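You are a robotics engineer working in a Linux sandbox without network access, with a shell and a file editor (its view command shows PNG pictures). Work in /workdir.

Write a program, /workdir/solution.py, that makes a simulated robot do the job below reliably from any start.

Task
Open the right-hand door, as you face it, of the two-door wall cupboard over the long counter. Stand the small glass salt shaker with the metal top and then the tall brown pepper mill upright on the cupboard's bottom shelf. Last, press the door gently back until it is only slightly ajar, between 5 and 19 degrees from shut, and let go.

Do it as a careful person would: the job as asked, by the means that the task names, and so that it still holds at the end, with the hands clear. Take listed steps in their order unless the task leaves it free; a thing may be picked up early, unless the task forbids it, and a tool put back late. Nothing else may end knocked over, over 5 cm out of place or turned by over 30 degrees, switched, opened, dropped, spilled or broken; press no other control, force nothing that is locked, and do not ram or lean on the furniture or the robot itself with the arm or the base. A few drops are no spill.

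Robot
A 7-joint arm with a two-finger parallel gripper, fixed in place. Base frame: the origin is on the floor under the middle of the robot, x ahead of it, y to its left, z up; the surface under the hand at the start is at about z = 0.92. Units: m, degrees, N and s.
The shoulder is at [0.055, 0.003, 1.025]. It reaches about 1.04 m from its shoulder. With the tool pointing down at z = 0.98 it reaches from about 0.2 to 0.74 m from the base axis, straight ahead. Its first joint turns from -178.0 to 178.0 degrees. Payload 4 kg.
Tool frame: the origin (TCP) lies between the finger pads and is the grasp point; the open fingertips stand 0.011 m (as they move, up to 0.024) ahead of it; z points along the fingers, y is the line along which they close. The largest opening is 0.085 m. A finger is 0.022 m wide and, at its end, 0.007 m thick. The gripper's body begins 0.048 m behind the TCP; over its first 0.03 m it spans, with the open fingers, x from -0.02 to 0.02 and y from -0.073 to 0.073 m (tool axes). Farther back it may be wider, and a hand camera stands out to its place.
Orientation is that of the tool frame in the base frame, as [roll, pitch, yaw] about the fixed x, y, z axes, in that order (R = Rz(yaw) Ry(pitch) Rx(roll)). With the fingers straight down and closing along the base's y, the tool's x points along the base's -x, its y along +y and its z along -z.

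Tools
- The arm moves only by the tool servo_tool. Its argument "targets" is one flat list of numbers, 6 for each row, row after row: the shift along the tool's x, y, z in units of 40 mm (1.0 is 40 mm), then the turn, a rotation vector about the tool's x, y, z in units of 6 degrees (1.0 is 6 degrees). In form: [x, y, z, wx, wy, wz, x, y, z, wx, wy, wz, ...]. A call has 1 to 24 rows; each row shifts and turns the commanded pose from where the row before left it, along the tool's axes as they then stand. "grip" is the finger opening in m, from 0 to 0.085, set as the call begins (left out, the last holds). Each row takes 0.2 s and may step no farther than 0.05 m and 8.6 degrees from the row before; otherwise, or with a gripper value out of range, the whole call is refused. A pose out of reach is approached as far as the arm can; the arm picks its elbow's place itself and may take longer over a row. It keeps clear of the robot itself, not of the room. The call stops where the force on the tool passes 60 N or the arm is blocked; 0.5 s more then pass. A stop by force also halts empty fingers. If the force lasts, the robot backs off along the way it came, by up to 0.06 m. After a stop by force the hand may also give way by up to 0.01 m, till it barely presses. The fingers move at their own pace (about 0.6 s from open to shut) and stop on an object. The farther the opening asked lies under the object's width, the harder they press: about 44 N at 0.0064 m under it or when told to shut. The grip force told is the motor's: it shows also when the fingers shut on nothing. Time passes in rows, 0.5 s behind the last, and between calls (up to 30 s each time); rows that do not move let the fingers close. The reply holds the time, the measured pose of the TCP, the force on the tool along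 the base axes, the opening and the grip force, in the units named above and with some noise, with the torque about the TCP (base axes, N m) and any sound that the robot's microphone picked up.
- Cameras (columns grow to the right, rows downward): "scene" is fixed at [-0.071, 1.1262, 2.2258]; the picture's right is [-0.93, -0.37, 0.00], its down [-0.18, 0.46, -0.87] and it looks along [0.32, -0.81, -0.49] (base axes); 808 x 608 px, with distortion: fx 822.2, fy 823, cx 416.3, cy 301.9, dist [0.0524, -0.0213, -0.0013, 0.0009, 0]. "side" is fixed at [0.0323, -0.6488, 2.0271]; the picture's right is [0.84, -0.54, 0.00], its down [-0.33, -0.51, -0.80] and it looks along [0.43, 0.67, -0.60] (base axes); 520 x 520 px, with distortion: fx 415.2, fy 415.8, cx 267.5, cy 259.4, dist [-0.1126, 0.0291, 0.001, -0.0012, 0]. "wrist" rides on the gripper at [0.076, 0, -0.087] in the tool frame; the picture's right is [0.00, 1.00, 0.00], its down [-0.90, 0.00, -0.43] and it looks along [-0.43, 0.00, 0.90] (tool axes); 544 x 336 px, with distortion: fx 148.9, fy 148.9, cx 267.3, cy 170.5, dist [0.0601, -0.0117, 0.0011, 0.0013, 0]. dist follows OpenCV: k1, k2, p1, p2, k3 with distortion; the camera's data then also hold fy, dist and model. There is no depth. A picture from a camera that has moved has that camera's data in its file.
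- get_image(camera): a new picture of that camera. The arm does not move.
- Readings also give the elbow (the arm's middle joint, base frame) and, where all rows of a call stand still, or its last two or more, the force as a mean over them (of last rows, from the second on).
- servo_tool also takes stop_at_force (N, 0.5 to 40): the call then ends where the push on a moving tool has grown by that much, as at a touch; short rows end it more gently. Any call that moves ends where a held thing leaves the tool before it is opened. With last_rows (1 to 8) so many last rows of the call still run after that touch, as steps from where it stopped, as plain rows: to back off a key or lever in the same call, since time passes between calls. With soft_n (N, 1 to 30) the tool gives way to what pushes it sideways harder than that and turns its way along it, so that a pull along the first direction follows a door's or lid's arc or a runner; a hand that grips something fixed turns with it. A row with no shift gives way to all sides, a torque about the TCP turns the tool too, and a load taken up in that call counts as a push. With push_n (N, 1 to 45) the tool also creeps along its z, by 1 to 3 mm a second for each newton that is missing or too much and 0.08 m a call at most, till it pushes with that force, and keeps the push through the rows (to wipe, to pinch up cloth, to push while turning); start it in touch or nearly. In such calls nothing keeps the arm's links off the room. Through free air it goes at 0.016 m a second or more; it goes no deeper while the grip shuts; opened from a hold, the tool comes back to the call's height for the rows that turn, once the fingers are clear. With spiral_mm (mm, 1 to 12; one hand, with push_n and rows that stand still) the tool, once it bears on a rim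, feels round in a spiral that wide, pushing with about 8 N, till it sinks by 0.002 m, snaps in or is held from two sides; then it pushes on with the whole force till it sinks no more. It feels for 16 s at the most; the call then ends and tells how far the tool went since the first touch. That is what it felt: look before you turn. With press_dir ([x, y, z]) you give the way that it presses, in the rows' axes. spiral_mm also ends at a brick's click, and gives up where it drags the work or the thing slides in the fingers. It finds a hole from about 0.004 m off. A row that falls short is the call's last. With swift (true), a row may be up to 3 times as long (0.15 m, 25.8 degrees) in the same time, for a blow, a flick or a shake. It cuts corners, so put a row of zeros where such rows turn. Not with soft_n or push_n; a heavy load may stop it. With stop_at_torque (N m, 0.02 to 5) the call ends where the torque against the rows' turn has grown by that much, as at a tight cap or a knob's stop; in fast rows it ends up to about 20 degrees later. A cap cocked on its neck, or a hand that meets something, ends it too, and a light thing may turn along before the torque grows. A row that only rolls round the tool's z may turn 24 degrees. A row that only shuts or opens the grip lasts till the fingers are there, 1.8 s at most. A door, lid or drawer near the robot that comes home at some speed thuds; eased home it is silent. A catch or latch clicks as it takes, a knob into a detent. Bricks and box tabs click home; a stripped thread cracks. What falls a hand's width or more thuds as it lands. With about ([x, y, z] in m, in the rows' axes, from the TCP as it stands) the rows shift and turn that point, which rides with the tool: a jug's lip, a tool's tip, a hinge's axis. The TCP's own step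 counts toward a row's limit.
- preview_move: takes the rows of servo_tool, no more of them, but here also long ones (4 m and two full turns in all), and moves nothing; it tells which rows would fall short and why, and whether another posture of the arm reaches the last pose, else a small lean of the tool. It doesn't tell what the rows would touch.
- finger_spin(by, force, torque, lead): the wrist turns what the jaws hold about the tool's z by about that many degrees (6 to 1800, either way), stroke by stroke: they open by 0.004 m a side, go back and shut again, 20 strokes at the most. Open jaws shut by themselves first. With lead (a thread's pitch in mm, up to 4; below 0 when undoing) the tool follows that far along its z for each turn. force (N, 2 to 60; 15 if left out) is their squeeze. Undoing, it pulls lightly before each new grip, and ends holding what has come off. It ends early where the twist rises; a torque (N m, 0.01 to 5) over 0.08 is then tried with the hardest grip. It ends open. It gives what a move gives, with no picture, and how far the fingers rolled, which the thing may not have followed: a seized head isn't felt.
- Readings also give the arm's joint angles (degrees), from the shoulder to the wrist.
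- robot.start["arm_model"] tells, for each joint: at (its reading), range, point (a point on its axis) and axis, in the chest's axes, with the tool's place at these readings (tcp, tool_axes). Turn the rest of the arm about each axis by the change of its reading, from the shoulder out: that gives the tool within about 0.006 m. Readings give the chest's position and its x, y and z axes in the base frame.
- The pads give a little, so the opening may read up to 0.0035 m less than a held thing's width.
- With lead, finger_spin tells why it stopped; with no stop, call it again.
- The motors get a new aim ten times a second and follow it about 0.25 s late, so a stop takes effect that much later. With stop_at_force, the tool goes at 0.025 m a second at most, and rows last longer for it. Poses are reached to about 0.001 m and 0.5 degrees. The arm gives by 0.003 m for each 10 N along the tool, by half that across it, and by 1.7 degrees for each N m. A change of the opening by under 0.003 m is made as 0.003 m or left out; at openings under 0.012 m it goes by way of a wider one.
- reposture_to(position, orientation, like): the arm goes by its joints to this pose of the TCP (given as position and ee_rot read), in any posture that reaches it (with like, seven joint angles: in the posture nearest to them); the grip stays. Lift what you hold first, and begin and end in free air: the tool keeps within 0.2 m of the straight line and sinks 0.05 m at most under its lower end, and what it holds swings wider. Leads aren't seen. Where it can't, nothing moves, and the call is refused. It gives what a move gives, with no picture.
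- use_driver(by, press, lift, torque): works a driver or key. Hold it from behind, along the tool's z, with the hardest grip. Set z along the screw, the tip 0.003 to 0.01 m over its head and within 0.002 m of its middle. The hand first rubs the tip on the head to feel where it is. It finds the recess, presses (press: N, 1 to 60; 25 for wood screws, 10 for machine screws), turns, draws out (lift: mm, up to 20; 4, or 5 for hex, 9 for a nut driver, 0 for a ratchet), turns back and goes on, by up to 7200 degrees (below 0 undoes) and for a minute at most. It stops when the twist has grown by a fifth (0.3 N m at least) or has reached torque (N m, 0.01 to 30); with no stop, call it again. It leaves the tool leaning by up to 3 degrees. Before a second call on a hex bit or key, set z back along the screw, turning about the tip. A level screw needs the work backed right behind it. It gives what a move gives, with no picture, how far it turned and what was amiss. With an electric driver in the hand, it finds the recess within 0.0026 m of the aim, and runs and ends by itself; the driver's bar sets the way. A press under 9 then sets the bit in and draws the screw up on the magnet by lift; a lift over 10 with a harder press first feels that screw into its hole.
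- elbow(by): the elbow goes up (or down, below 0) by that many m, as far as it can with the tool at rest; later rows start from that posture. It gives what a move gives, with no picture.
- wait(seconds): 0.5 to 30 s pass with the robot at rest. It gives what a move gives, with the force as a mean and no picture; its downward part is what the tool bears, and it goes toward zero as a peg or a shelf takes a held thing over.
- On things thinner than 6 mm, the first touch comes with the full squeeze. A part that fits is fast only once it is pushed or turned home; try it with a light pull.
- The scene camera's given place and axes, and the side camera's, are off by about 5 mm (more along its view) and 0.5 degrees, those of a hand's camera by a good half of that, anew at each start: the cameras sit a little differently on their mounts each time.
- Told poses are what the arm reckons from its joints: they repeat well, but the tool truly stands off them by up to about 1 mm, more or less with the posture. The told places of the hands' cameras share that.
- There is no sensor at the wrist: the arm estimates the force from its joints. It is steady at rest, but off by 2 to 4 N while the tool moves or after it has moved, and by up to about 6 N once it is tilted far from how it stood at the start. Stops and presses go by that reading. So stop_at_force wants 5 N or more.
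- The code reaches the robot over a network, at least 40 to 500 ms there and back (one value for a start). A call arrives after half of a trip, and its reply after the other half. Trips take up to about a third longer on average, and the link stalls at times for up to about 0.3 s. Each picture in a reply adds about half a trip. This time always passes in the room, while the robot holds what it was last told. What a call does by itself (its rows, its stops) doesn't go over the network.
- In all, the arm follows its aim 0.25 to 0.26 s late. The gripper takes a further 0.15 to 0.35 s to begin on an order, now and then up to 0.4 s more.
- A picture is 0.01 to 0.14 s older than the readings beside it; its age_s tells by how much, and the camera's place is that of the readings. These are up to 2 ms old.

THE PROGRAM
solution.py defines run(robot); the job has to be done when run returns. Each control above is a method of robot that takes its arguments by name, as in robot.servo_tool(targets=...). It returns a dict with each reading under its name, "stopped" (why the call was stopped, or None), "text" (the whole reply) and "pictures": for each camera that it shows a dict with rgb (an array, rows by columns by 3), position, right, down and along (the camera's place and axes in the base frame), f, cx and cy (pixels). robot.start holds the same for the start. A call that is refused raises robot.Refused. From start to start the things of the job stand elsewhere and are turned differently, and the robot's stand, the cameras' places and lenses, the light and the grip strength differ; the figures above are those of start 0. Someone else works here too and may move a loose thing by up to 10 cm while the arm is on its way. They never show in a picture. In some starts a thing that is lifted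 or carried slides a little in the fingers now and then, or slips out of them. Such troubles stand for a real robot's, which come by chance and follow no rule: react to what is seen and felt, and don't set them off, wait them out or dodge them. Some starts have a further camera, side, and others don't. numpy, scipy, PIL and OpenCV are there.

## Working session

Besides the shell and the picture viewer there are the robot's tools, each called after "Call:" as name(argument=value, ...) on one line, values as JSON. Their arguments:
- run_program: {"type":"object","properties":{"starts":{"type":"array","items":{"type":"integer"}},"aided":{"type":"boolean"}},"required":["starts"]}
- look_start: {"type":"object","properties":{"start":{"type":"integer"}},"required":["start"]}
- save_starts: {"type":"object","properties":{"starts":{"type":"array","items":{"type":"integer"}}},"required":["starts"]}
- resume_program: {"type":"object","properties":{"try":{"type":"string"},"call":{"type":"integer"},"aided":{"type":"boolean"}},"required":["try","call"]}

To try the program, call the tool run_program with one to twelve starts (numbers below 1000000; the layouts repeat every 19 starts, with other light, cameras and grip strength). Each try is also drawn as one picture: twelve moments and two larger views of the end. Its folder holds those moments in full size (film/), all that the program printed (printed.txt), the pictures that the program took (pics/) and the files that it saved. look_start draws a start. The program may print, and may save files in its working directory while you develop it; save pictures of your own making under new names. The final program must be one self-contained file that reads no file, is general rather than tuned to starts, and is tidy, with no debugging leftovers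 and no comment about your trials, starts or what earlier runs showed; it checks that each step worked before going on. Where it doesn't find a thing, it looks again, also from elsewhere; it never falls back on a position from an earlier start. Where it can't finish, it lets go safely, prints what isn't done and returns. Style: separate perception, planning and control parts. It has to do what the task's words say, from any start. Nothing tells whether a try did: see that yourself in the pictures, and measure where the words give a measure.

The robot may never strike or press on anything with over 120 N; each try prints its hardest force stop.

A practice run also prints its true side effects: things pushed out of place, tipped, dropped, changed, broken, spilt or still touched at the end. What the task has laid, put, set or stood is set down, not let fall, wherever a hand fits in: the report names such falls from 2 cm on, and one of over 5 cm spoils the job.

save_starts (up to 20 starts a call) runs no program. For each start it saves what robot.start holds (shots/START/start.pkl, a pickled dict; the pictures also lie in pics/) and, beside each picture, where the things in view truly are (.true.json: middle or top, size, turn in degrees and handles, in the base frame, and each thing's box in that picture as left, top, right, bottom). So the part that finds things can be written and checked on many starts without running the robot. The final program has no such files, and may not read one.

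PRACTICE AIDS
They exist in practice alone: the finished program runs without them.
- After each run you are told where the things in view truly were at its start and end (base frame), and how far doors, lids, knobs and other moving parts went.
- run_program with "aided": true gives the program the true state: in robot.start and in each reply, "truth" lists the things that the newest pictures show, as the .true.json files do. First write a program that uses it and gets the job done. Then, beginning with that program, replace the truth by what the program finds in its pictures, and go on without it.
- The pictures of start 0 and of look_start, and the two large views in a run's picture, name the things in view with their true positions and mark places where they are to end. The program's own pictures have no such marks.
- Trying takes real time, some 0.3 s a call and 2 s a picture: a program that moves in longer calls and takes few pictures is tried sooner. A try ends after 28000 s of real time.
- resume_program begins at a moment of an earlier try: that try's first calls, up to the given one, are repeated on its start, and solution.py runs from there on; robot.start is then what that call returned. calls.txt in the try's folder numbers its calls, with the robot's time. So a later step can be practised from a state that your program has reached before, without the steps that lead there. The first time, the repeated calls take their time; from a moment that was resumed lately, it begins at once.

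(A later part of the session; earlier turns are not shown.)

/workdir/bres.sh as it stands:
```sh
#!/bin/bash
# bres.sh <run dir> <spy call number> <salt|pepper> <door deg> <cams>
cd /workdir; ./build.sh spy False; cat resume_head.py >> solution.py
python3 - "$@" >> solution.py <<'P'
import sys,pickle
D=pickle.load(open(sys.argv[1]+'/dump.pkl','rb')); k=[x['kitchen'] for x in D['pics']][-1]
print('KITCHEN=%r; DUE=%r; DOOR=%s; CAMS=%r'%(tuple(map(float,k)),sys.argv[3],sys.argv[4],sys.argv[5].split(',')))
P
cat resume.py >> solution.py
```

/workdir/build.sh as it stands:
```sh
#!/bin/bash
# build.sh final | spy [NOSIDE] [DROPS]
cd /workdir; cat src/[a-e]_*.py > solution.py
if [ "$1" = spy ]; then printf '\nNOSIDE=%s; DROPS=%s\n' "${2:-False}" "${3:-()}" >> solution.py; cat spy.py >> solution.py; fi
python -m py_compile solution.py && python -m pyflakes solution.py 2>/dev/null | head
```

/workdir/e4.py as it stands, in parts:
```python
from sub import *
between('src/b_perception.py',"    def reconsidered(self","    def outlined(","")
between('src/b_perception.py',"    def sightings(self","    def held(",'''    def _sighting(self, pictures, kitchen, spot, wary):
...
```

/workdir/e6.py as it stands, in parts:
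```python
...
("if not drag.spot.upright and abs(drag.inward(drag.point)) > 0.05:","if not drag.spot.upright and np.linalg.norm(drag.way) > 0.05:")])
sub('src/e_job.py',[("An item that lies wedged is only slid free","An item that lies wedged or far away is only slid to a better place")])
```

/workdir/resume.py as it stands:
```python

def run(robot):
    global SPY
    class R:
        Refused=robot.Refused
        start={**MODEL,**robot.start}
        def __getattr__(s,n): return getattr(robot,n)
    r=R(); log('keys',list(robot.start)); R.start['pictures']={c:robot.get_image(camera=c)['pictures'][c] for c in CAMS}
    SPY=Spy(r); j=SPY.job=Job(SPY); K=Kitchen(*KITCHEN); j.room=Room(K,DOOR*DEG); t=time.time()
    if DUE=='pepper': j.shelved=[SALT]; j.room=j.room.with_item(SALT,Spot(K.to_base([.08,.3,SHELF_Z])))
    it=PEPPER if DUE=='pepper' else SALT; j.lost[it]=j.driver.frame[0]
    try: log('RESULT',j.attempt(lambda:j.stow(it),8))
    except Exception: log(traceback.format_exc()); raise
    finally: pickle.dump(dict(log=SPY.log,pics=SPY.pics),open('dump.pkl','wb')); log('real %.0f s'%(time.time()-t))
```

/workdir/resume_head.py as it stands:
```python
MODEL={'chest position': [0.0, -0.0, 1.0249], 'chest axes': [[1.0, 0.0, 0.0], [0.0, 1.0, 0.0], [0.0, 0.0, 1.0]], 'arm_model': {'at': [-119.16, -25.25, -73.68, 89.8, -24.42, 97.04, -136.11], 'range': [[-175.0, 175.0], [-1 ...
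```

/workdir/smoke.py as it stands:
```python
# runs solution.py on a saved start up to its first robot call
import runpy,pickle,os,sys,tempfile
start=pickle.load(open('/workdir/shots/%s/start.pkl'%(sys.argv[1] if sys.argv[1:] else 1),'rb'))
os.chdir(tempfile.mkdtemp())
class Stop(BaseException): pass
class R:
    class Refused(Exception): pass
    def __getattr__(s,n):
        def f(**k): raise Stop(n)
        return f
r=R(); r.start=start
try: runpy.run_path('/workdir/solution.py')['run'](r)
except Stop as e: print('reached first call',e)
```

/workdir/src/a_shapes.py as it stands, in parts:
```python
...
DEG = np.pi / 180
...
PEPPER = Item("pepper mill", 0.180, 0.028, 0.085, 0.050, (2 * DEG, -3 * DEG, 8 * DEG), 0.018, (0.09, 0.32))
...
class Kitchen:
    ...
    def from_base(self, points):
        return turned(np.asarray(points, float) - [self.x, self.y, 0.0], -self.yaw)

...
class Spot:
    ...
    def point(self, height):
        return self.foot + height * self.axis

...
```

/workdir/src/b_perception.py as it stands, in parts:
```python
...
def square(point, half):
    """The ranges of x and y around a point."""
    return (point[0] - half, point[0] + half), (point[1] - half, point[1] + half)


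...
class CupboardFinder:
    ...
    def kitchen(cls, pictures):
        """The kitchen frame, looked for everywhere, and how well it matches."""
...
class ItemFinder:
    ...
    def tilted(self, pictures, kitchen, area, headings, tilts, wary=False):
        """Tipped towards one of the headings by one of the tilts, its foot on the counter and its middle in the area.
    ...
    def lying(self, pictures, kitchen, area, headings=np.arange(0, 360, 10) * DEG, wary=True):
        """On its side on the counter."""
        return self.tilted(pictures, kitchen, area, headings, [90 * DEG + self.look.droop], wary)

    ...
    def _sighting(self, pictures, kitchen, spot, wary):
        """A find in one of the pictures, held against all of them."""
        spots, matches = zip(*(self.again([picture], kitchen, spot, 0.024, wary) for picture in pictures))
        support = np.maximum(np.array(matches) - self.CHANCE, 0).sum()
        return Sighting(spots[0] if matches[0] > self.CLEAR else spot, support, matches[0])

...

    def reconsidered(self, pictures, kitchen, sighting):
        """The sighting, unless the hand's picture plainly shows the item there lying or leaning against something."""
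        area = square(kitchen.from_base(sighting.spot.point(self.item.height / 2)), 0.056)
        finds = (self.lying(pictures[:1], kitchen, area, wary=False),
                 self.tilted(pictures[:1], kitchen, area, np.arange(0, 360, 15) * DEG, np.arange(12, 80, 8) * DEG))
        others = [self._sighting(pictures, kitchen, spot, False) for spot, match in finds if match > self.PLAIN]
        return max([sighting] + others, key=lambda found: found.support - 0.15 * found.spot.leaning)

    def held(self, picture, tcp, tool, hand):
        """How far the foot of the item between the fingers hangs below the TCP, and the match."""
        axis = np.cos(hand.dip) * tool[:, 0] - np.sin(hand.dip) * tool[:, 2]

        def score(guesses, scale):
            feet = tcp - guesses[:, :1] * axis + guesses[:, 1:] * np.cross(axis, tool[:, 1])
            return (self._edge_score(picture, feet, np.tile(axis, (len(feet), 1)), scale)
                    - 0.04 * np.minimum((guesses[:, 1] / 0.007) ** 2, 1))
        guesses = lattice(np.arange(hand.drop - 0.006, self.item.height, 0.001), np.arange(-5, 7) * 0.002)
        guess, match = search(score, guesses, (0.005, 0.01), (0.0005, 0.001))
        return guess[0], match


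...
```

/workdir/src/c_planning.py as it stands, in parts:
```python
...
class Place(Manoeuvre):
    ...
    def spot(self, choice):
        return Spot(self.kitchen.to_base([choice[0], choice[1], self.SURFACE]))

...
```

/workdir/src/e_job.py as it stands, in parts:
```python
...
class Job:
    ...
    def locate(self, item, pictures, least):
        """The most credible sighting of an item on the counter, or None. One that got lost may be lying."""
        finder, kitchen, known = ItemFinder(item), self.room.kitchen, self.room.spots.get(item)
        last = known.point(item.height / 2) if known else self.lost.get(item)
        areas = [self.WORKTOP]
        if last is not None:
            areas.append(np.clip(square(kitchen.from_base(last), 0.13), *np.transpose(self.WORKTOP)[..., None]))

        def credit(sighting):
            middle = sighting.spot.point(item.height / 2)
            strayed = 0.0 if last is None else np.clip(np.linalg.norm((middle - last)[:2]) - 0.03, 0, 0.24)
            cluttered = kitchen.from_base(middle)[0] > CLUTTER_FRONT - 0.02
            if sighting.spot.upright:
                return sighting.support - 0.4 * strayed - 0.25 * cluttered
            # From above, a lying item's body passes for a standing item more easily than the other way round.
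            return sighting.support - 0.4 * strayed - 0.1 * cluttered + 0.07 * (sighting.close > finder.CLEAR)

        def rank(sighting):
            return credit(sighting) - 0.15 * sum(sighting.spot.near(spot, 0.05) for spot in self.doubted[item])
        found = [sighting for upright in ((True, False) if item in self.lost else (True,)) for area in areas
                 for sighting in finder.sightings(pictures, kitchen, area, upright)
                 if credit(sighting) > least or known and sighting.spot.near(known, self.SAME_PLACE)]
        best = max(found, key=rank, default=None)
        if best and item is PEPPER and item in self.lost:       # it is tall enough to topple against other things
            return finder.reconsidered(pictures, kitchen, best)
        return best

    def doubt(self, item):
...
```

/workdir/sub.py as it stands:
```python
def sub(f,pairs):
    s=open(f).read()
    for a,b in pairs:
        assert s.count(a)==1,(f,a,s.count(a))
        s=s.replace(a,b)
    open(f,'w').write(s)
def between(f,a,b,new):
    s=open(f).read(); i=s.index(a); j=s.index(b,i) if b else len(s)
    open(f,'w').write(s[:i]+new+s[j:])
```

```bash
cd /workdir && grep -vE 'travel r|review|pic ' runs/024_start131/log.txt | cut -c1-170 | tail -32; ./bres.sh runs/022_start123 82 pepper 80 wrist,scene,side
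```

```text
keys ['stopped', 'text', 't', 'position', 'ee_rot', 'force', 'mean force', 'wrist_torque', 'finger_gap', 'finger_force', 'joint angles', 'elbow', 'chest position', 'chest
* locate sup0.29 close0.00 pepp [ 0.404 -0.289  1.01 ] up true None 9.4s
* handling style 0.035 Pick c0.7 L1 E0 [ 0.254 -0.087  0.104  0.44   0.   ] | Place c5.0 L2 E0 [0.099 0.184 0.083 0.   ] 4.5s
* locate sup1.46 close0.87 pepp [ 0.437 -0.264  1.013] lie32 true None 9.2s
* handling style -0.052 Pick c1.9 L2 E1 [ 0.55  -0.116  0.138  0.766  0.   ] | Place c6.5 L2 E0 [0.1   0.188 0.059 0.   ] 8.1s
* locate pepper mill NONE None 8.7s
PRINT Trouble: the pepper mill isn't where it seemed to be.
* locate pepper mill NONE None 8.1s
* plan View c0.4 L1 E0 [0.215 0.958 0.323] 0.4s
* locate sup1.62 close0.87 pepp [ 0.44  -0.264  1.012] lie31 true None 9.4s
* handling style 0.035 Pick c0.3 L1 E0 [ 0.537 -0.121  0.133  0.86   0.   ] | Place c5.5 L2 E0 [0.1   0.169 0.064 0.   ] 7.6s
* locate sup1.06 close0.83 pepp [ 0.44  -0.263  1.012] lie31 true None 9.8s
  25 servo t264 set_gap r4 {'grip': 0.08} [0.3404, -0.322, 1.16] F [-0.7, -1.5, 1.2] g 0.08 0.1 [ 72 -21 137  80 153 -90 -82]  
  26 servo t267 grip_item r10  [0.3933, -0.2912, 1.0427] F [-0.8, -1.6, 1.4] g 0.08 0.1 [ 73 -33 137 102 142 -69 -62]  
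* again m0.87 pepp [ 0.442 -0.263  1.01 ] lie30 true None 0.2s
* again m0.84 pepp [ 0.442 -0.262  1.01 ] lie30 true None 0.1s
  28 servo t272 grip_item r11 {'stop_at_force': 10} [0.4404, -0.2632, 1.0065] F [0.0, -1.5, 1.7] g 0.08 0.1 [ 80 -33 136 107 140 -57 -64]  
  29 servo t274 grip_item r4 {'grip': 0.0} [0.4402, -0.2635, 1.0067] F [0.1, -1.3, 1.5] g 0.0484 23.8 [ 80 -33 136 107 140 -57 -64]  
  30 servo t278 lift r17  [0.3185, -0.2637, 1.2158] F [0.6, -0.8, -0.1] g 0.0484 23.8 [ 58 -14 135  88 138 -99 -74]  
* held drop 0.0866 m0.26 was 0.0850 true None 0.0s
  34 servo t293 put r24 {'stop_at_force': 10} [0.7043, -0.1285, 1.5724] F [1.9, -1.4, 1.5] g 0.0484 23.4 [  21   25   92   51   83  -64 -131]  
  35 servo t294 put r2 {'stop_at_force': 10} [0.7178, -0.1277, 1.5704] F [2.2, -0.6, 1.1] g 0.0484 23.1 [  19   26   91   49   82  -64 -132]  
  36 wait t296 put r0 {'seconds': 0.5} [0.7175, -0.1276, 1.5704] F [2.5, -0.4, 1.1] g 0.0484 23.3 [  19   26   91   50   82  -64 -132]  
  37 servo t298 put r24 {'stop_at_force': 6} [0.7166, -0.128, 1.5654] F [3.5, -0.6, 3.7] g 0.0484 23.3 [  20   26   91   51   82  -63 -131] stopped in row 10: the force o
  38 servo t300 set_gap r4 {'grip': 0.07} [0.7166, -0.128, 1.5654] F [3.0, -0.5, 3.3] g 0.0704 0.1 [  20   26   91   51   82  -63 -131]  
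  39 servo t306 put r24  [0.5479, -0.1388, 1.5833] F [0.5, -0.7, 2.7] g 0.0704 0.0 [  57   16  132   68   88  -76 -124]  
* standing m0.50 pepp [ 0.719 -0.128  1.568] up true None 0.0s
RESULT None
real 197 s
```

Call:
resume_program(try="022_start123", call=82)

```text
start 123: the program ran to its end; ended at 455 s after 55 calls; force stops 0; side effects: none; picture: runs/025_start123/film.png
truly, at the start (base frame, m): right pantry cupboard door middle [0.677, -0.349, 1.818], turned to 0.0 degrees (shut 0.0, open 108.0); salt shaker middle [0.261, -0.421, 0.964], turned -141.0 degrees; pepper mill middle [0.395, -0.614, 1.01], turned -150.0 degrees; pepper top middle [0.572, 0.028, 0.944], turned -90.0 degrees; hollowed pepper middle [0.615, 0.135, 0.964], turned -90.0 degrees; kitchen scale tare button middle [0.541, -0.263, 0.939], slid to -0.0 (shut 0.0, open 0.002); hollowed pepper middle [0.68, 0.035, 0.961], turned -53.0 degrees; kitchen scale middle [0.625, -0.205, 0.929], turned -88.0 degrees; top prep unit drawer middle [0.559, 0.007, 0.786], slid to 0.0 (shut 0.0, open 0.595); serving spoon middle [0.66, -0.072, 0.931], turned 2.0 degrees; baking sheet middle [0.728, 0.132, 0.932], turned -90.0 degrees; hollowed pepper middle [0.76, 0.14, 0.963], turned -16.0 degrees
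truly, at the end (base frame, m): right pantry cupboard door middle [0.473, -0.506, 1.818], turned to 80.3 degrees (shut 0.0, open 108.0); salt shaker middle [0.743, -0.249, 1.522], turned -57.0 degrees; bottom pantry cupboard shelf top [0.84, -0.15, 1.478], turned -90.0 degrees; pepper mill middle [0.742, -0.356, 1.568], turned -13.0 degrees; can of tomatoes middle [0.78, -0.32, 1.767], turned -84.0 degrees; mustard jar middle [0.89, -0.45, 1.755], turned -90.0 degrees; lid middle [0.89, -0.45, 1.795], turned -90.0 degrees; bouillon box middle [0.78, -0.02, 1.514], turned -96.0 degrees
truly, parts that move: right pantry cupboard door turns from 0 (shut) to 108 (open) degrees: 0 at the start, 0 to 80.4 on the way, 80.3 at the end; kitchen scale tare button slides from 0 (shut) to 2 (open) mm: -0 at the start, -0 to -0 on the way, -0 at the end; top prep unit drawer slides from 0 (shut) to 595 (open) mm: 0 at the start, 0 to 0 on the way, 0 at the end; left pantry cupboard door turns from 0 (shut) to 108 (open) degrees: 0 at the start, 0 to 0 on the way, 0 at the end; dial turns from 0 (shut) to 355 (open) degrees: 0 at the start, 0 to 0 on the way, 0 at the end; left pot cupboard door turns from 0 (shut) to 108 (open) degrees: 0 at the start, 0 to 0 on the way, 0 at the end
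Trouble: the arm finds no clear way.
```

```bash
cd /workdir && grep -E '^\* (hand|held)|PRINT|slide_free' runs/025_start123/log.txt | cut -c1-150; cat > e7.py <<'E'
from sub import *
between('src/b_perception.py',"    def reconsidered(self","    def held(",'''    def toppled(self, pictures, kitchen, middle):
        """Sightings around a point where the hand's picture plainly shows it lying or leaning against something."""
        area = square(kitchen.from_base(middle), 0.056)
        finds = (self.lying(pictures[:1], kitchen, area, wary=False),
                 self.tilted(pictures[:1], kitchen, area, np.arange(0, 360, 15) * DEG, np.arange(12, 80, 8) * DEG))
        return [self._sighting(pictures, kitchen, spot, False) for spot, match in finds if match > self.PLAIN]

''')
sub('src/e_job.py',[("""        best = max(found, key=rank, default=None)
        if best and item is PEPPER and item in self.lost:       # it is tall enough to topple against other things
            return finder.reconsidered(pictures, kitchen, best)
        return best
""","""        best = [max(found, key=rank)] if found else []
        if item is PEPPER and item in self.lost:        # it is tall enough to topple against other things
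            for middle in [last] + [sighting.spot.point(item.height / 2) for sighting in best]:
                best += finder.toppled(pictures, kitchen, middle)
        return max(best, key=lambda sighting: sighting.support - 0.15 * sighting.spot.leaning, default=None)
""")])
E
python e7.py; ./build.sh spy 2; python smoke.py
```

```text
* handling style -0.384 Pick c13.7 L3 E1 [-2.145  0.     0.151  1.025  0.083] | Place c28.0 L3 E0 [ 0.068  0.126 -0.15   0.   ] 13.3s
PRINT Trouble: the arm finds no clear way.
* handling style 0.008 Drag c6.1 L2 E0 [0.012 0.162 0.7   0.038 0.555] | None 6.1s
  24 servo t352 slide_free r20 {'stop_at_force': 15} [0.3855, -0.5114, 0.9586] F [0.8, -0.9, 3.2] g 0.0576 33.7 [-12  44  40  90  32  43 -96]  
  26 servo t358 slide_free r13  [0.3838, -0.5128, 1.1487] F [1.2, 1.5, -0.4] g 0.0728 0.0 [-14  31  39  71  29  66 -77]  
* handling style -0.384 Pick c5.5 L2 E0 [-2.153  0.028  0.127  1.096  0.048] | Place c16.0 L3 E0 [ 0.069  0.189 -0.078  0.   ] 19.3s
* held drop 0.0923 m0.15 was 0.0850 true None 0.0s
reached first call servo_tool
```

Call:
run_program(starts=[132,133,134,135,137,138,139,140,141,142,143,144])

```text
start 132: the program ran to its end; ended at 221 s after 76 calls; force stops 0; side effects: none; picture: runs/026_start132/film.png
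truly, at the start (base frame, m): right pantry cupboard door middle [0.655, 0.373, 1.818], turned to 0.0 degrees (shut 0.0, open 108.0); salt shaker middle [0.549, -0.011, 0.964], turned 70.0 degrees; pepper mill middle [0.506, 0.075, 1.01], turned 82.0 degrees; kitchen scale tare button middle [0.498, 0.338, 0.939], slid to -0.0 (shut 0.0, open 0.002)
truly, at the end (base frame, m): right pantry cupboard door middle [0.626, 0.341, 1.818], turned to 12.4 degrees (shut 0.0, open 108.0); salt shaker middle [0.614, 0.49, 1.522], turned 45.0 degrees; pepper mill middle [0.713, 0.427, 1.568], turned 66.0 degrees
truly, parts that move: right pantry cupboard door turns from 0 (shut) to 108 (open) degrees: 0 at the start, 0 to 89.8 on the way, 12.4 at the end; kitchen scale tare button slides from 0 (shut) to 2 (open) mm: -0 at the start, -0 to -0 on the way, -0 at the end; left pantry cupboard door turns from 0 (shut) to 108 (open) degrees: 0 at the start, 0 to 0 on the way, 0 at the end; dial turns from 0 (shut) to 355 (open) degrees: 0 at the start, 0 to 0 on the way, 0 at the end
Done: both are on the shelf and the door is ajar.

start 133: the program ran to its end; ended at 207 s after 71 calls; force stops 0; side effects: none; picture: runs/026_start133/film.png
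truly, at the start (base frame, m): right pantry cupboard door middle [0.727, -0.099, 1.818], turned to 0.0 degrees (shut 0.0, open 108.0); salt shaker middle [0.493, -0.118, 0.964], turned -49.0 degrees; pepper mill middle [0.324, -0.163, 1.01], turned -75.0 degrees; kitchen scale tare button middle [0.591, -0.013, 0.939], slid to -0.0 (shut 0.0, open 0.002); kitchen scale middle [0.675, 0.045, 0.929], turned -88.0 degrees; stoneware mixing bowl middle [0.69, -0.2, 0.977], turned -90.0 degrees
truly, at the end (base frame, m): right pantry cupboard door middle [0.688, -0.101, 1.818], turned to 11.3 degrees (shut 0.0, open 108.0); salt shaker middle [0.798, 0.026, 1.522], turned -90.0 degrees; pepper mill middle [0.822, -0.092, 1.568], turned -108.0 degrees
truly, parts that move: right pantry cupboard door turns from 0 (shut) to 108 (open) degrees: 0 at the start, 0 to 93.2 on the way, 11.3 at the end; kitchen scale tare button slides from 0 (shut) to 2 (open) mm: -0 at the start, -0 to -0 on the way, -0 at the end; left pantry cupboard door turns from 0 (shut) to 108 (open) degrees: 0 at the start, 0 to 0 on the way, 0 at the end; dial turns from 0 (shut) to 355 (open) degrees: 0 at the start, 0 to 0 on the way, 0 at the end; top prep unit drawer slides from 0 (shut) to 595 (open) mm: 0 at the start, 0 to 0 on the way, 0 at the end
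Done: both are on the shelf and the door is ajar.

start 134: the program ran to its end; ended at 224 s after 78 calls; force stops 0; side effects: none; picture: runs/026_start134/film.png
truly, at the start (base frame, m): right pantry cupboard door middle [0.727, 0.101, 1.818], turned to 0.0 degrees (shut 0.0, open 108.0); salt shaker middle [0.372, 0.076, 0.964], turned 103.0 degrees; pepper mill middle [0.518, -0.065, 1.01], turned 76.0 degrees; stoneware mixing bowl middle [0.69, 0.0, 0.977], turned -90.0 degrees; trivet middle [0.65, -0.25, 0.929], turned -82.0 degrees; kitchen scale tare button middle [0.591, 0.187, 0.939], slid to -0.0 (shut 0.0, open 0.002); dial middle [0.825, -0.18, 0.968], turned to 0.0 degrees (shut 0.0, open 355.0); measuring jug middle [0.65, -0.45, 0.992], turned -104.0 degrees; kitchen timer middle [0.825, -0.18, 0.937], turned -105.0 degrees
truly, at the end (base frame, m): right pantry cupboard door middle [0.688, 0.099, 1.818], turned to 11.2 degrees (shut 0.0, open 108.0); salt shaker middle [0.784, 0.21, 1.522], turned 42.0 degrees; pepper mill middle [0.805, 0.047, 1.568], turned 35.0 degrees
truly, parts that move: right pantry cupboard door turns from 0 (shut) to 108 (open) degrees: 0 at the start, 0 to 100.4 on the way, 11.2 at the end; kitchen scale tare button slides from 0 (shut) to 2 (open) mm: -0 at the start, -0 to -0 on the way, -0 at the end; dial turns from 0 (shut) to 355 (open) degrees: 0 at the start, 0 to 0 on the way, 0 at the end; left pantry cupboard door turns from 0 (shut) to 108 (open) degrees: 0 at the start, 0 to 0 on the way, 0 at the end
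Done: both are on the shelf and the door is ajar.

start 135: the program ran to its end; ended at 238 s after 77 calls; force stops 0; side effects: none; picture: runs/026_start135/film.png
truly, at the start (base frame, m): right pantry cupboard door middle [0.727, 0.101, 1.818], turned to 0.0 degrees (shut 0.0, open 108.0); salt shaker middle [0.45, 0.102, 0.964], turned -72.0 degrees; pepper mill middle [0.469, -0.156, 1.01], turned -174.0 degrees; kitchen scale tare button middle [0.591, 0.187, 0.939], slid to -0.0 (shut 0.0, open 0.002); stoneware mixing bowl middle [0.69, 0.0, 0.977], turned -90.0 degrees; kitchen scale middle [0.675, 0.245, 0.929], turned -88.0 degrees; trivet middle [0.65, -0.25, 0.929], turned -82.0 degrees; dial middle [0.825, -0.18, 0.968], turned to 0.0 degrees (shut 0.0, open 355.0)
truly, at the end (base frame, m): right pantry cupboard door middle [0.688, 0.099, 1.818], turned to 11.2 degrees (shut 0.0, open 108.0); salt shaker middle [0.784, 0.19, 1.522], turned -136.0 degrees; pepper mill middle [0.822, 0.061, 1.568], turned 158.0 degrees
truly, parts that move: right pantry cupboard door turns from 0 (shut) to 108 (open) degrees: 0 at the start, 0 to 100.5 on the way, 11.2 at the end; kitchen scale tare button slides from 0 (shut) to 2 (open) mm: -0 at the start, -0 to -0 on the way, -0 at the end; dial turns from 0 (shut) to 355 (open) degrees: 0 at the start, 0 to 0 on the way, 0 at the end; left pantry cupboard door turns from 0 (shut) to 108 (open) degrees: 0 at the start, 0 to 0 on the way, 0 at the end
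Done: both are on the shelf and the door is ajar.

start 137: the program ran to its end; ended at 218 s after 76 calls; force stops 0; side effects: none; picture: runs/026_start137/film.png
truly, at the start (base frame, m): right pantry cupboard door middle [0.677, 0.051, 1.818], turned to 0.0 degrees (shut 0.0, open 108.0); salt shaker middle [0.372, 0.289, 0.964], turned -80.0 degrees; pepper mill middle [0.271, -0.044, 1.01], turned 48.0 degrees; kitchen scale tare button middle [0.541, 0.137, 0.939], slid to -0.0 (shut 0.0, open 0.002); kitchen scale middle [0.625, 0.195, 0.929], turned -88.0 degrees; stoneware mixing bowl middle [0.64, -0.05, 0.977], turned -90.0 degrees; serving spoon middle [0.66, 0.328, 0.931], turned 2.0 degrees; pepper top middle [0.572, 0.428, 0.944], turned -90.0 degrees; hollowed pepper middle [0.68, 0.435, 0.961], turned -53.0 degrees; lid middle [0.91, -0.01, 1.051], turned -98.0 degrees; lid middle [0.918, 0.15, 1.014], turned -86.0 degrees
truly, at the end (base frame, m): right pantry cupboard door middle [0.639, 0.049, 1.818], turned to 10.8 degrees (shut 0.0, open 108.0); salt shaker middle [0.741, 0.166, 1.522], turned -173.0 degrees; pepper mill middle [0.77, 0.039, 1.568], turned -1.0 degrees
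truly, parts that move: right pantry cupboard door turns from 0 (shut) to 108 (open) degrees: 0 at the start, 0 to 100.7 on the way, 10.8 at the end; kitchen scale tare button slides from 0 (shut) to 2 (open) mm: -0 at the start, -0 to -0 on the way, -0 at the end; left pantry cupboard door turns from 0 (shut) to 108 (open) degrees: 0 at the start, 0 to 0 on the way, 0 at the end; top prep unit drawer slides from 0 (shut) to 595 (open) mm: 0 at the start, 0 to 0 on the way, 0 at the end; second prep unit drawer slides from 0 (shut) to 595 (open) mm: 0 at the start, 0 to 0 on the way, 0 at the end
Done: both are on the shelf and the door is ajar.

start 138: the program ran to its end; ended at 355 s after 111 calls; force stops 0; side effects: none; picture: runs/026_start138/film.png
truly, at the start (base frame, m): right pantry cupboard door middle [0.627, 0.201, 1.818], turned to 0.0 degrees (shut 0.0, open 108.0); salt shaker middle [0.252, 0.12, 0.964], turned 116.0 degrees; pepper mill middle [0.226, 0.015, 1.01], turned -74.0 degrees; trivet middle [0.55, -0.15, 0.929], turned -82.0 degrees; stoneware mixing bowl middle [0.59, 0.1, 0.977], turned -90.0 degrees; measuring jug middle [0.55, -0.35, 0.992], turned -104.0 degrees; dial middle [0.725, -0.08, 0.968], turned to 0.0 degrees (shut 0.0, open 355.0); kitchen scale tare button middle [0.491, 0.287, 0.939], slid to -0.0 (shut 0.0, open 0.002); kitchen timer middle [0.725, -0.08, 0.937], turned -105.0 degrees
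truly, at the end (base frame, m): right pantry cupboard door middle [0.586, 0.198, 1.818], turned to 11.7 degrees (shut 0.0, open 108.0); salt shaker middle [0.716, 0.23, 1.522], turned 111.0 degrees; pepper mill middle [0.715, 0.124, 1.568], turned -163.0 degrees
truly, parts that move: right pantry cupboard door turns from 0 (shut) to 108 (open) degrees: 0 at the start, 0 to 99.5 on the way, 11.7 at the end; dial turns from 0 (shut) to 355 (open) degrees: 0 at the start, 0 to 0 on the way, 0 at the end; kitchen scale tare button slides from 0 (shut) to 2 (open) mm: -0 at the start, -0 to -0 on the way, -0 at the end; left pantry cupboard door turns from 0 (shut) to 108 (open) degrees: 0 at the start, 0 to 0 on the way, 0 at the end
Done: both are on the shelf and the door is ajar.

start 139: the program ran to its end; ended at 700 s after 181 calls; force stops 0; side effects: none; picture: runs/026_start139/film.png
truly, at the start (base frame, m): right pantry cupboard door middle [0.727, 0.101, 1.818], turned to 0.0 degrees (shut 0.0, open 108.0); salt shaker middle [0.307, 0.052, 0.964], turned 99.0 degrees; pepper mill middle [0.401, -0.083, 1.01], turned -67.0 degrees; kitchen scale tare button middle [0.591, 0.187, 0.939], slid to -0.0 (shut 0.0, open 0.002); stoneware mixing bowl middle [0.69, 0.0, 0.977], turned -90.0 degrees; kitchen scale middle [0.675, 0.245, 0.929], turned -88.0 degrees; trivet middle [0.65, -0.25, 0.929], turned -82.0 degrees; dial middle [0.825, -0.18, 0.968], turned to 0.0 degrees (shut 0.0, open 355.0)
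truly, at the end (base frame, m): right pantry cupboard door middle [0.685, 0.098, 1.818], turned to 12.1 degrees (shut 0.0, open 108.0); salt shaker middle [0.812, 0.218, 1.522], turned -21.0 degrees; pepper mill middle [0.817, 0.065, 1.568], turned -57.0 degrees
truly, parts that move: right pantry cupboard door turns from 0 (shut) to 108 (open) degrees: 0 at the start, 0 to 98.7 on the way, 12.1 at the end; kitchen scale tare button slides from 0 (shut) to 2 (open) mm: -0 at the start, -0 to -0 on the way, -0 at the end; dial turns from 0 (shut) to 355 (open) degrees: 0 at the start, 0 to 0 on the way, 0 at the end; left pantry cupboard door turns from 0 (shut) to 108 (open) degrees: 0 at the start, 0 to 0 on the way, 0 at the end; left pot cupboard door turns from 0 (shut) to 108 (open) degrees: 0 at the start, 0 to 0 on the way, 0 at the end
Trouble: the item slipped out of the fingers.
Trouble: the item slipped out of the fingers.
Trouble: the item slipped out of the fingers.
Trouble: there is no way to take the pepper mill from where it is.
Trouble: the salt shaker isn't where it seemed to be.
Done: both are on the shelf and the door is ajar.

start 140: the program ran to its end; ended at 230 s after 79 calls; force stops 0; side effects: none; picture: runs/026_start140/film.png
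truly, at the start (base frame, m): right pantry cupboard door middle [0.627, -0.199, 1.818], turned to 0.0 degrees (shut 0.0, open 108.0); salt shaker middle [0.287, 0.058, 0.964], turned 111.0 degrees; pepper mill middle [0.4, -0.36, 1.01], turned 150.0 degrees; kitchen scale tare button middle [0.491, -0.113, 0.939], slid to -0.0 (shut 0.0, open 0.002); kitchen scale middle [0.575, -0.055, 0.929], turned -88.0 degrees; stoneware mixing bowl middle [0.59, -0.3, 0.977], turned -90.0 degrees; serving spoon middle [0.61, 0.078, 0.931], turned 2.0 degrees; pepper top middle [0.522, 0.178, 0.944], turned -90.0 degrees; hollowed pepper middle [0.63, 0.185, 0.961], turned -53.0 degrees; lid middle [0.868, -0.117, 1.014], turned -86.0 degrees; lid middle [0.88, -0.057, 1.014], turned -98.0 degrees; lid middle [0.88, -0.182, 1.014], turned -74.0 degrees; spice jar middle [0.868, -0.117, 0.97], turned -86.0 degrees; lid middle [0.86, -0.277, 1.051], turned -98.0 degrees; lid middle [0.865, 0.05, 1.201], turned -80.0 degrees; olive oil bottle middle [0.865, 0.05, 1.064], turned -80.0 degrees
truly, at the end (base frame, m): right pantry cupboard door middle [0.585, -0.202, 1.818], turned to 12.1 degrees (shut 0.0, open 108.0); pepper mill middle [0.718, -0.196, 1.568], turned 144.0 degrees
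truly, parts that move: right pantry cupboard door turns from 0 (shut) to 108 (open) degrees: 0 at the start, 0 to 88.3 on the way, 12.1 at the end; kitchen scale tare button slides from 0 (shut) to 2 (open) mm: -0 at the start, -0 to -0 on the way, -0 at the end; left pantry cupboard door turns from 0 (shut) to 108 (open) degrees: 0 at the start, 0 to 0 on the way, 0 at the end; top prep unit drawer slides from 0 (shut) to 595 (open) mm: 0 at the start, 0 to 0 on the way, 0 at the end; second prep unit drawer slides from 0 (shut) to 595 (open) mm: 0 at the start, 0 to 0 on the way, 0 at the end; dial turns from 0 (shut) to 355 (open) degrees: 0 at the start, 0 to 0 on the way, 0 at the end
Done: both are on the shelf and the door is ajar.

start 141: the program ran to its end; ended at 373 s after 121 calls; force stops 0; side effects: none; picture: runs/026_start141/film.png
truly, at the start (base frame, m): right pantry cupboard door middle [0.627, 0.001, 1.818], turned to 0.0 degrees (shut 0.0, open 108.0); salt shaker middle [0.394, 0.115, 0.964], turned 3.0 degrees; pepper mill middle [0.333, -0.189, 1.01], turned -86.0 degrees; kitchen scale tare button middle [0.491, 0.087, 0.939], slid to -0.0 (shut 0.0, open 0.002); stoneware mixing bowl middle [0.59, -0.1, 0.977], turned -90.0 degrees; kitchen scale middle [0.575, 0.145, 0.929], turned -88.0 degrees; pepper top middle [0.522, 0.378, 0.944], turned -90.0 degrees; serving spoon middle [0.61, 0.278, 0.931], turned 2.0 degrees
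truly, at the end (base frame, m): right pantry cupboard door middle [0.592, -0.001, 1.818], turned to 10.0 degrees (shut 0.0, open 108.0); salt shaker middle [0.723, 0.117, 1.522], turned 47.0 degrees; pepper mill middle [0.725, 0.02, 1.568], turned -128.0 degrees
truly, parts that move: right pantry cupboard door turns from 0 (shut) to 108 (open) degrees: 0 at the start, 0 to 101 on the way, 10 at the end; kitchen scale tare button slides from 0 (shut) to 2 (open) mm: -0 at the start, -0 to -0 on the way, -0 at the end; left pantry cupboard door turns from 0 (shut) to 108 (open) degrees: 0 at the start, 0 to 0 on the way, 0 at the end; dial turns from 0 (shut) to 355 (open) degrees: 0 at the start, 0 to 0 on the way, 0 at the end
Trouble: the salt shaker isn't where it seemed to be.
Trouble: the salt shaker isn't where it seemed to be.
Trouble: the salt shaker isn't where it seemed to be.
Done: both are on the shelf and the door is ajar.

start 142: the program ran to its end; ended at 301 s after 92 calls; force stops 0; side effects: none; picture: runs/026_start142/film.png
truly, at the start (base frame, m): right pantry cupboard door middle [0.677, -0.349, 1.818], turned to 0.0 degrees (shut 0.0, open 108.0); salt shaker middle [0.261, -0.421, 0.964], turned -141.0 degrees; pepper mill middle [0.395, -0.614, 1.01], turned -150.0 degrees; pepper top middle [0.572, 0.028, 0.944], turned -90.0 degrees; hollowed pepper middle [0.615, 0.135, 0.964], turned -90.0 degrees; kitchen scale tare button middle [0.541, -0.263, 0.939], slid to -0.0 (shut 0.0, open 0.002); hollowed pepper middle [0.68, 0.035, 0.961], turned -53.0 degrees; kitchen scale middle [0.625, -0.205, 0.929], turned -88.0 degrees; top prep unit drawer middle [0.559, 0.007, 0.786], slid to 0.0 (shut 0.0,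 open 0.595); serving spoon middle [0.66, -0.072, 0.931], turned 2.0 degrees; baking sheet middle [0.728, 0.132, 0.932], turned -90.0 degrees; hollowed pepper middle [0.76, 0.14, 0.963], turned -16.0 degrees
truly, at the end (base frame, m): right pantry cupboard door middle [0.634, -0.352, 1.818], turned to 12.3 degrees (shut 0.0, open 108.0); salt shaker middle [0.759, -0.282, 1.522], turned 40.0 degrees; pepper mill middle [0.729, -0.35, 1.568], turned -144.0 degrees
truly, parts that move: right pantry cupboard door turns from 0 (shut) to 108 (open) degrees: 0 at the start, 0 to 80.6 on the way, 12.3 at the end; kitchen scale tare button slides from 0 (shut) to 2 (open) mm: -0 at the start, -0 to -0 on the way, -0 at the end; top prep unit drawer slides from 0 (shut) to 595 (open) mm: 0 at the start, 0 to 0 on the way, 0 at the end; left pantry cupboard door turns from 0 (shut) to 108 (open) degrees: 0 at the start, 0 to 0 on the way, 0 at the end; left pot cupboard door turns from 0 (shut) to 108 (open) degrees: 0 at the start, 0 to 0 on the way, 0 at the end; dial turns from 0 (shut) to 355 (open) degrees: 0 at the start, 0 to 0 on the way, 0 at the end
Trouble: the item slipped out of the fingers.
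Done: both are on the shelf and the door is ajar.

start 143: the program ran to its end; ended at 222 s after 83 calls; force stops 0; side effects: none; picture: runs/026_start143/film.png
truly, at the start (base frame, m): right pantry cupboard door middle [0.627, 0.101, 1.818], turned to 0.0 degrees (shut 0.0, open 108.0); salt shaker middle [0.372, 0.252, 0.964], turned 20.0 degrees; pepper mill middle [0.293, 0.014, 1.01], turned 4.0 degrees; stoneware mixing bowl middle [0.59, 0.0, 0.977], turned -90.0 degrees; trivet middle [0.55, -0.25, 0.929], turned -82.0 degrees; dial middle [0.725, -0.18, 0.968], turned to 0.0 degrees (shut 0.0, open 355.0); kitchen timer middle [0.725, -0.18, 0.937], turned -105.0 degrees; kitchen scale tare button middle [0.491, 0.187, 0.939], slid to -0.0 (shut 0.0, open 0.002); lid middle [0.86, 0.0, 1.051], turned -98.0 degrees; measuring jug middle [0.55, -0.45, 0.992], turned -104.0 degrees; kitchen scale middle [0.575, 0.245, 0.929], turned -88.0 degrees; fragrant rice box middle [0.87, -0.14, 1.005], turned -85.0 degrees; tomato puree carton middle [0.86, 0.0, 0.986], turned -98.0 degrees; lid middle [0.88, 0.095, 1.014], turned -74.0 degrees
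truly, at the end (base frame, m): right pantry cupboard door middle [0.585, 0.098, 1.818], turned to 12.0 degrees (shut 0.0, open 108.0); salt shaker middle [0.706, 0.224, 1.522], turned -45.0 degrees; pepper mill middle [0.715, 0.12, 1.568], turned -64.0 degrees
truly, parts that move: right pantry cupboard door turns from 0 (shut) to 108 (open) degrees: 0 at the start, 0 to 100.1 on the way, 12 at the end; dial turns from 0 (shut) to 355 (open) degrees: 0 at the start, 0 to 0 on the way, 0 at the end; kitchen scale tare button slides from 0 (shut) to 2 (open) mm: -0 at the start, -0 to -0 on the way, -0 at the end; left pantry cupboard door turns from 0 (shut) to 108 (open) degrees: 0 at the start, 0 to 0 on the way, 0 at the end
Done: both are on the shelf and the door is ajar.

start 144: the program ran to its end; ended at 360 s after 118 calls; force stops 0; side effects: none; picture: runs/026_start144/film.png
truly, at the start (base frame, m): right pantry cupboard door middle [0.627, 0.001, 1.818], turned to 0.0 degrees (shut 0.0, open 108.0); salt shaker middle [0.339, 0.338, 0.964], turned -89.0 degrees; pepper mill middle [0.36, 0.129, 1.01], turned 163.0 degrees; kitchen scale tare button middle [0.491, 0.087, 0.939], slid to -0.0 (shut 0.0, open 0.002); kitchen scale middle [0.575, 0.145, 0.929], turned -88.0 degrees; stoneware mixing bowl middle [0.59, -0.1, 0.977], turned -90.0 degrees; serving spoon middle [0.61, 0.278, 0.931], turned 2.0 degrees; pepper top middle [0.522, 0.378, 0.944], turned -90.0 degrees; hollowed pepper middle [0.63, 0.385, 0.961], turned -53.0 degrees; lid middle [0.868, 0.095, 1.014], turned -86.0 degrees; lid middle [0.88, 0.155, 1.014], turned -98.0 degrees; lid middle [0.86, -0.065, 1.051], turned -98.0 degrees; lid middle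 [0.88, 0.03, 1.014], turned -74.0 degrees; lid middle [0.865, 0.25, 1.201], turned -80.0 degrees; spice jar middle [0.868, 0.095, 0.97], turned -86.0 degrees; olive oil bottle middle [0.865, 0.25, 1.064], turned -80.0 degrees
truly, at the end (base frame, m): right pantry cupboard door middle [0.587, -0.002, 1.818], turned to 11.6 degrees (shut 0.0, open 108.0); salt shaker middle [0.714, 0.099, 1.522], turned -79.0 degrees; pepper mill middle [0.69, -0.053, 1.568], turned -41.0 degrees
truly, parts that move: right pantry cupboard door turns from 0 (shut) to 108 (open) degrees: 0 at the start, 0 to 99.6 on the way, 11.6 at the end; kitchen scale tare button slides from 0 (shut) to 2 (open) mm: -0 at the start, -0 to -0 on the way, -0 at the end; dial turns from 0 (shut) to 355 (open) degrees: 0 at the start, 0 to 0 on the way, 0 at the end; left pantry cupboard door turns from 0 (shut) to 108 (open) degrees: 0 at the start, 0 to 0 on the way, 0 at the end; second prep unit drawer slides from 0 (shut) to 595 (open) mm: 0 at the start, 0 to 0 on the way, 0 at the end; oven dial turns from 0 (shut) to 260 (open) degrees: 0 at the start, 0 to 0 on the way, 0 at the end; left pot cupboard door turns from 0 (shut) to 108 (open) degrees: 0 at the start, 0 to 0 on the way, 0 at the end
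Trouble: the item slipped out of the fingers.
Trouble: the item slipped out of the fingers.
Done: both are on the shelf and the door is ajar.
```

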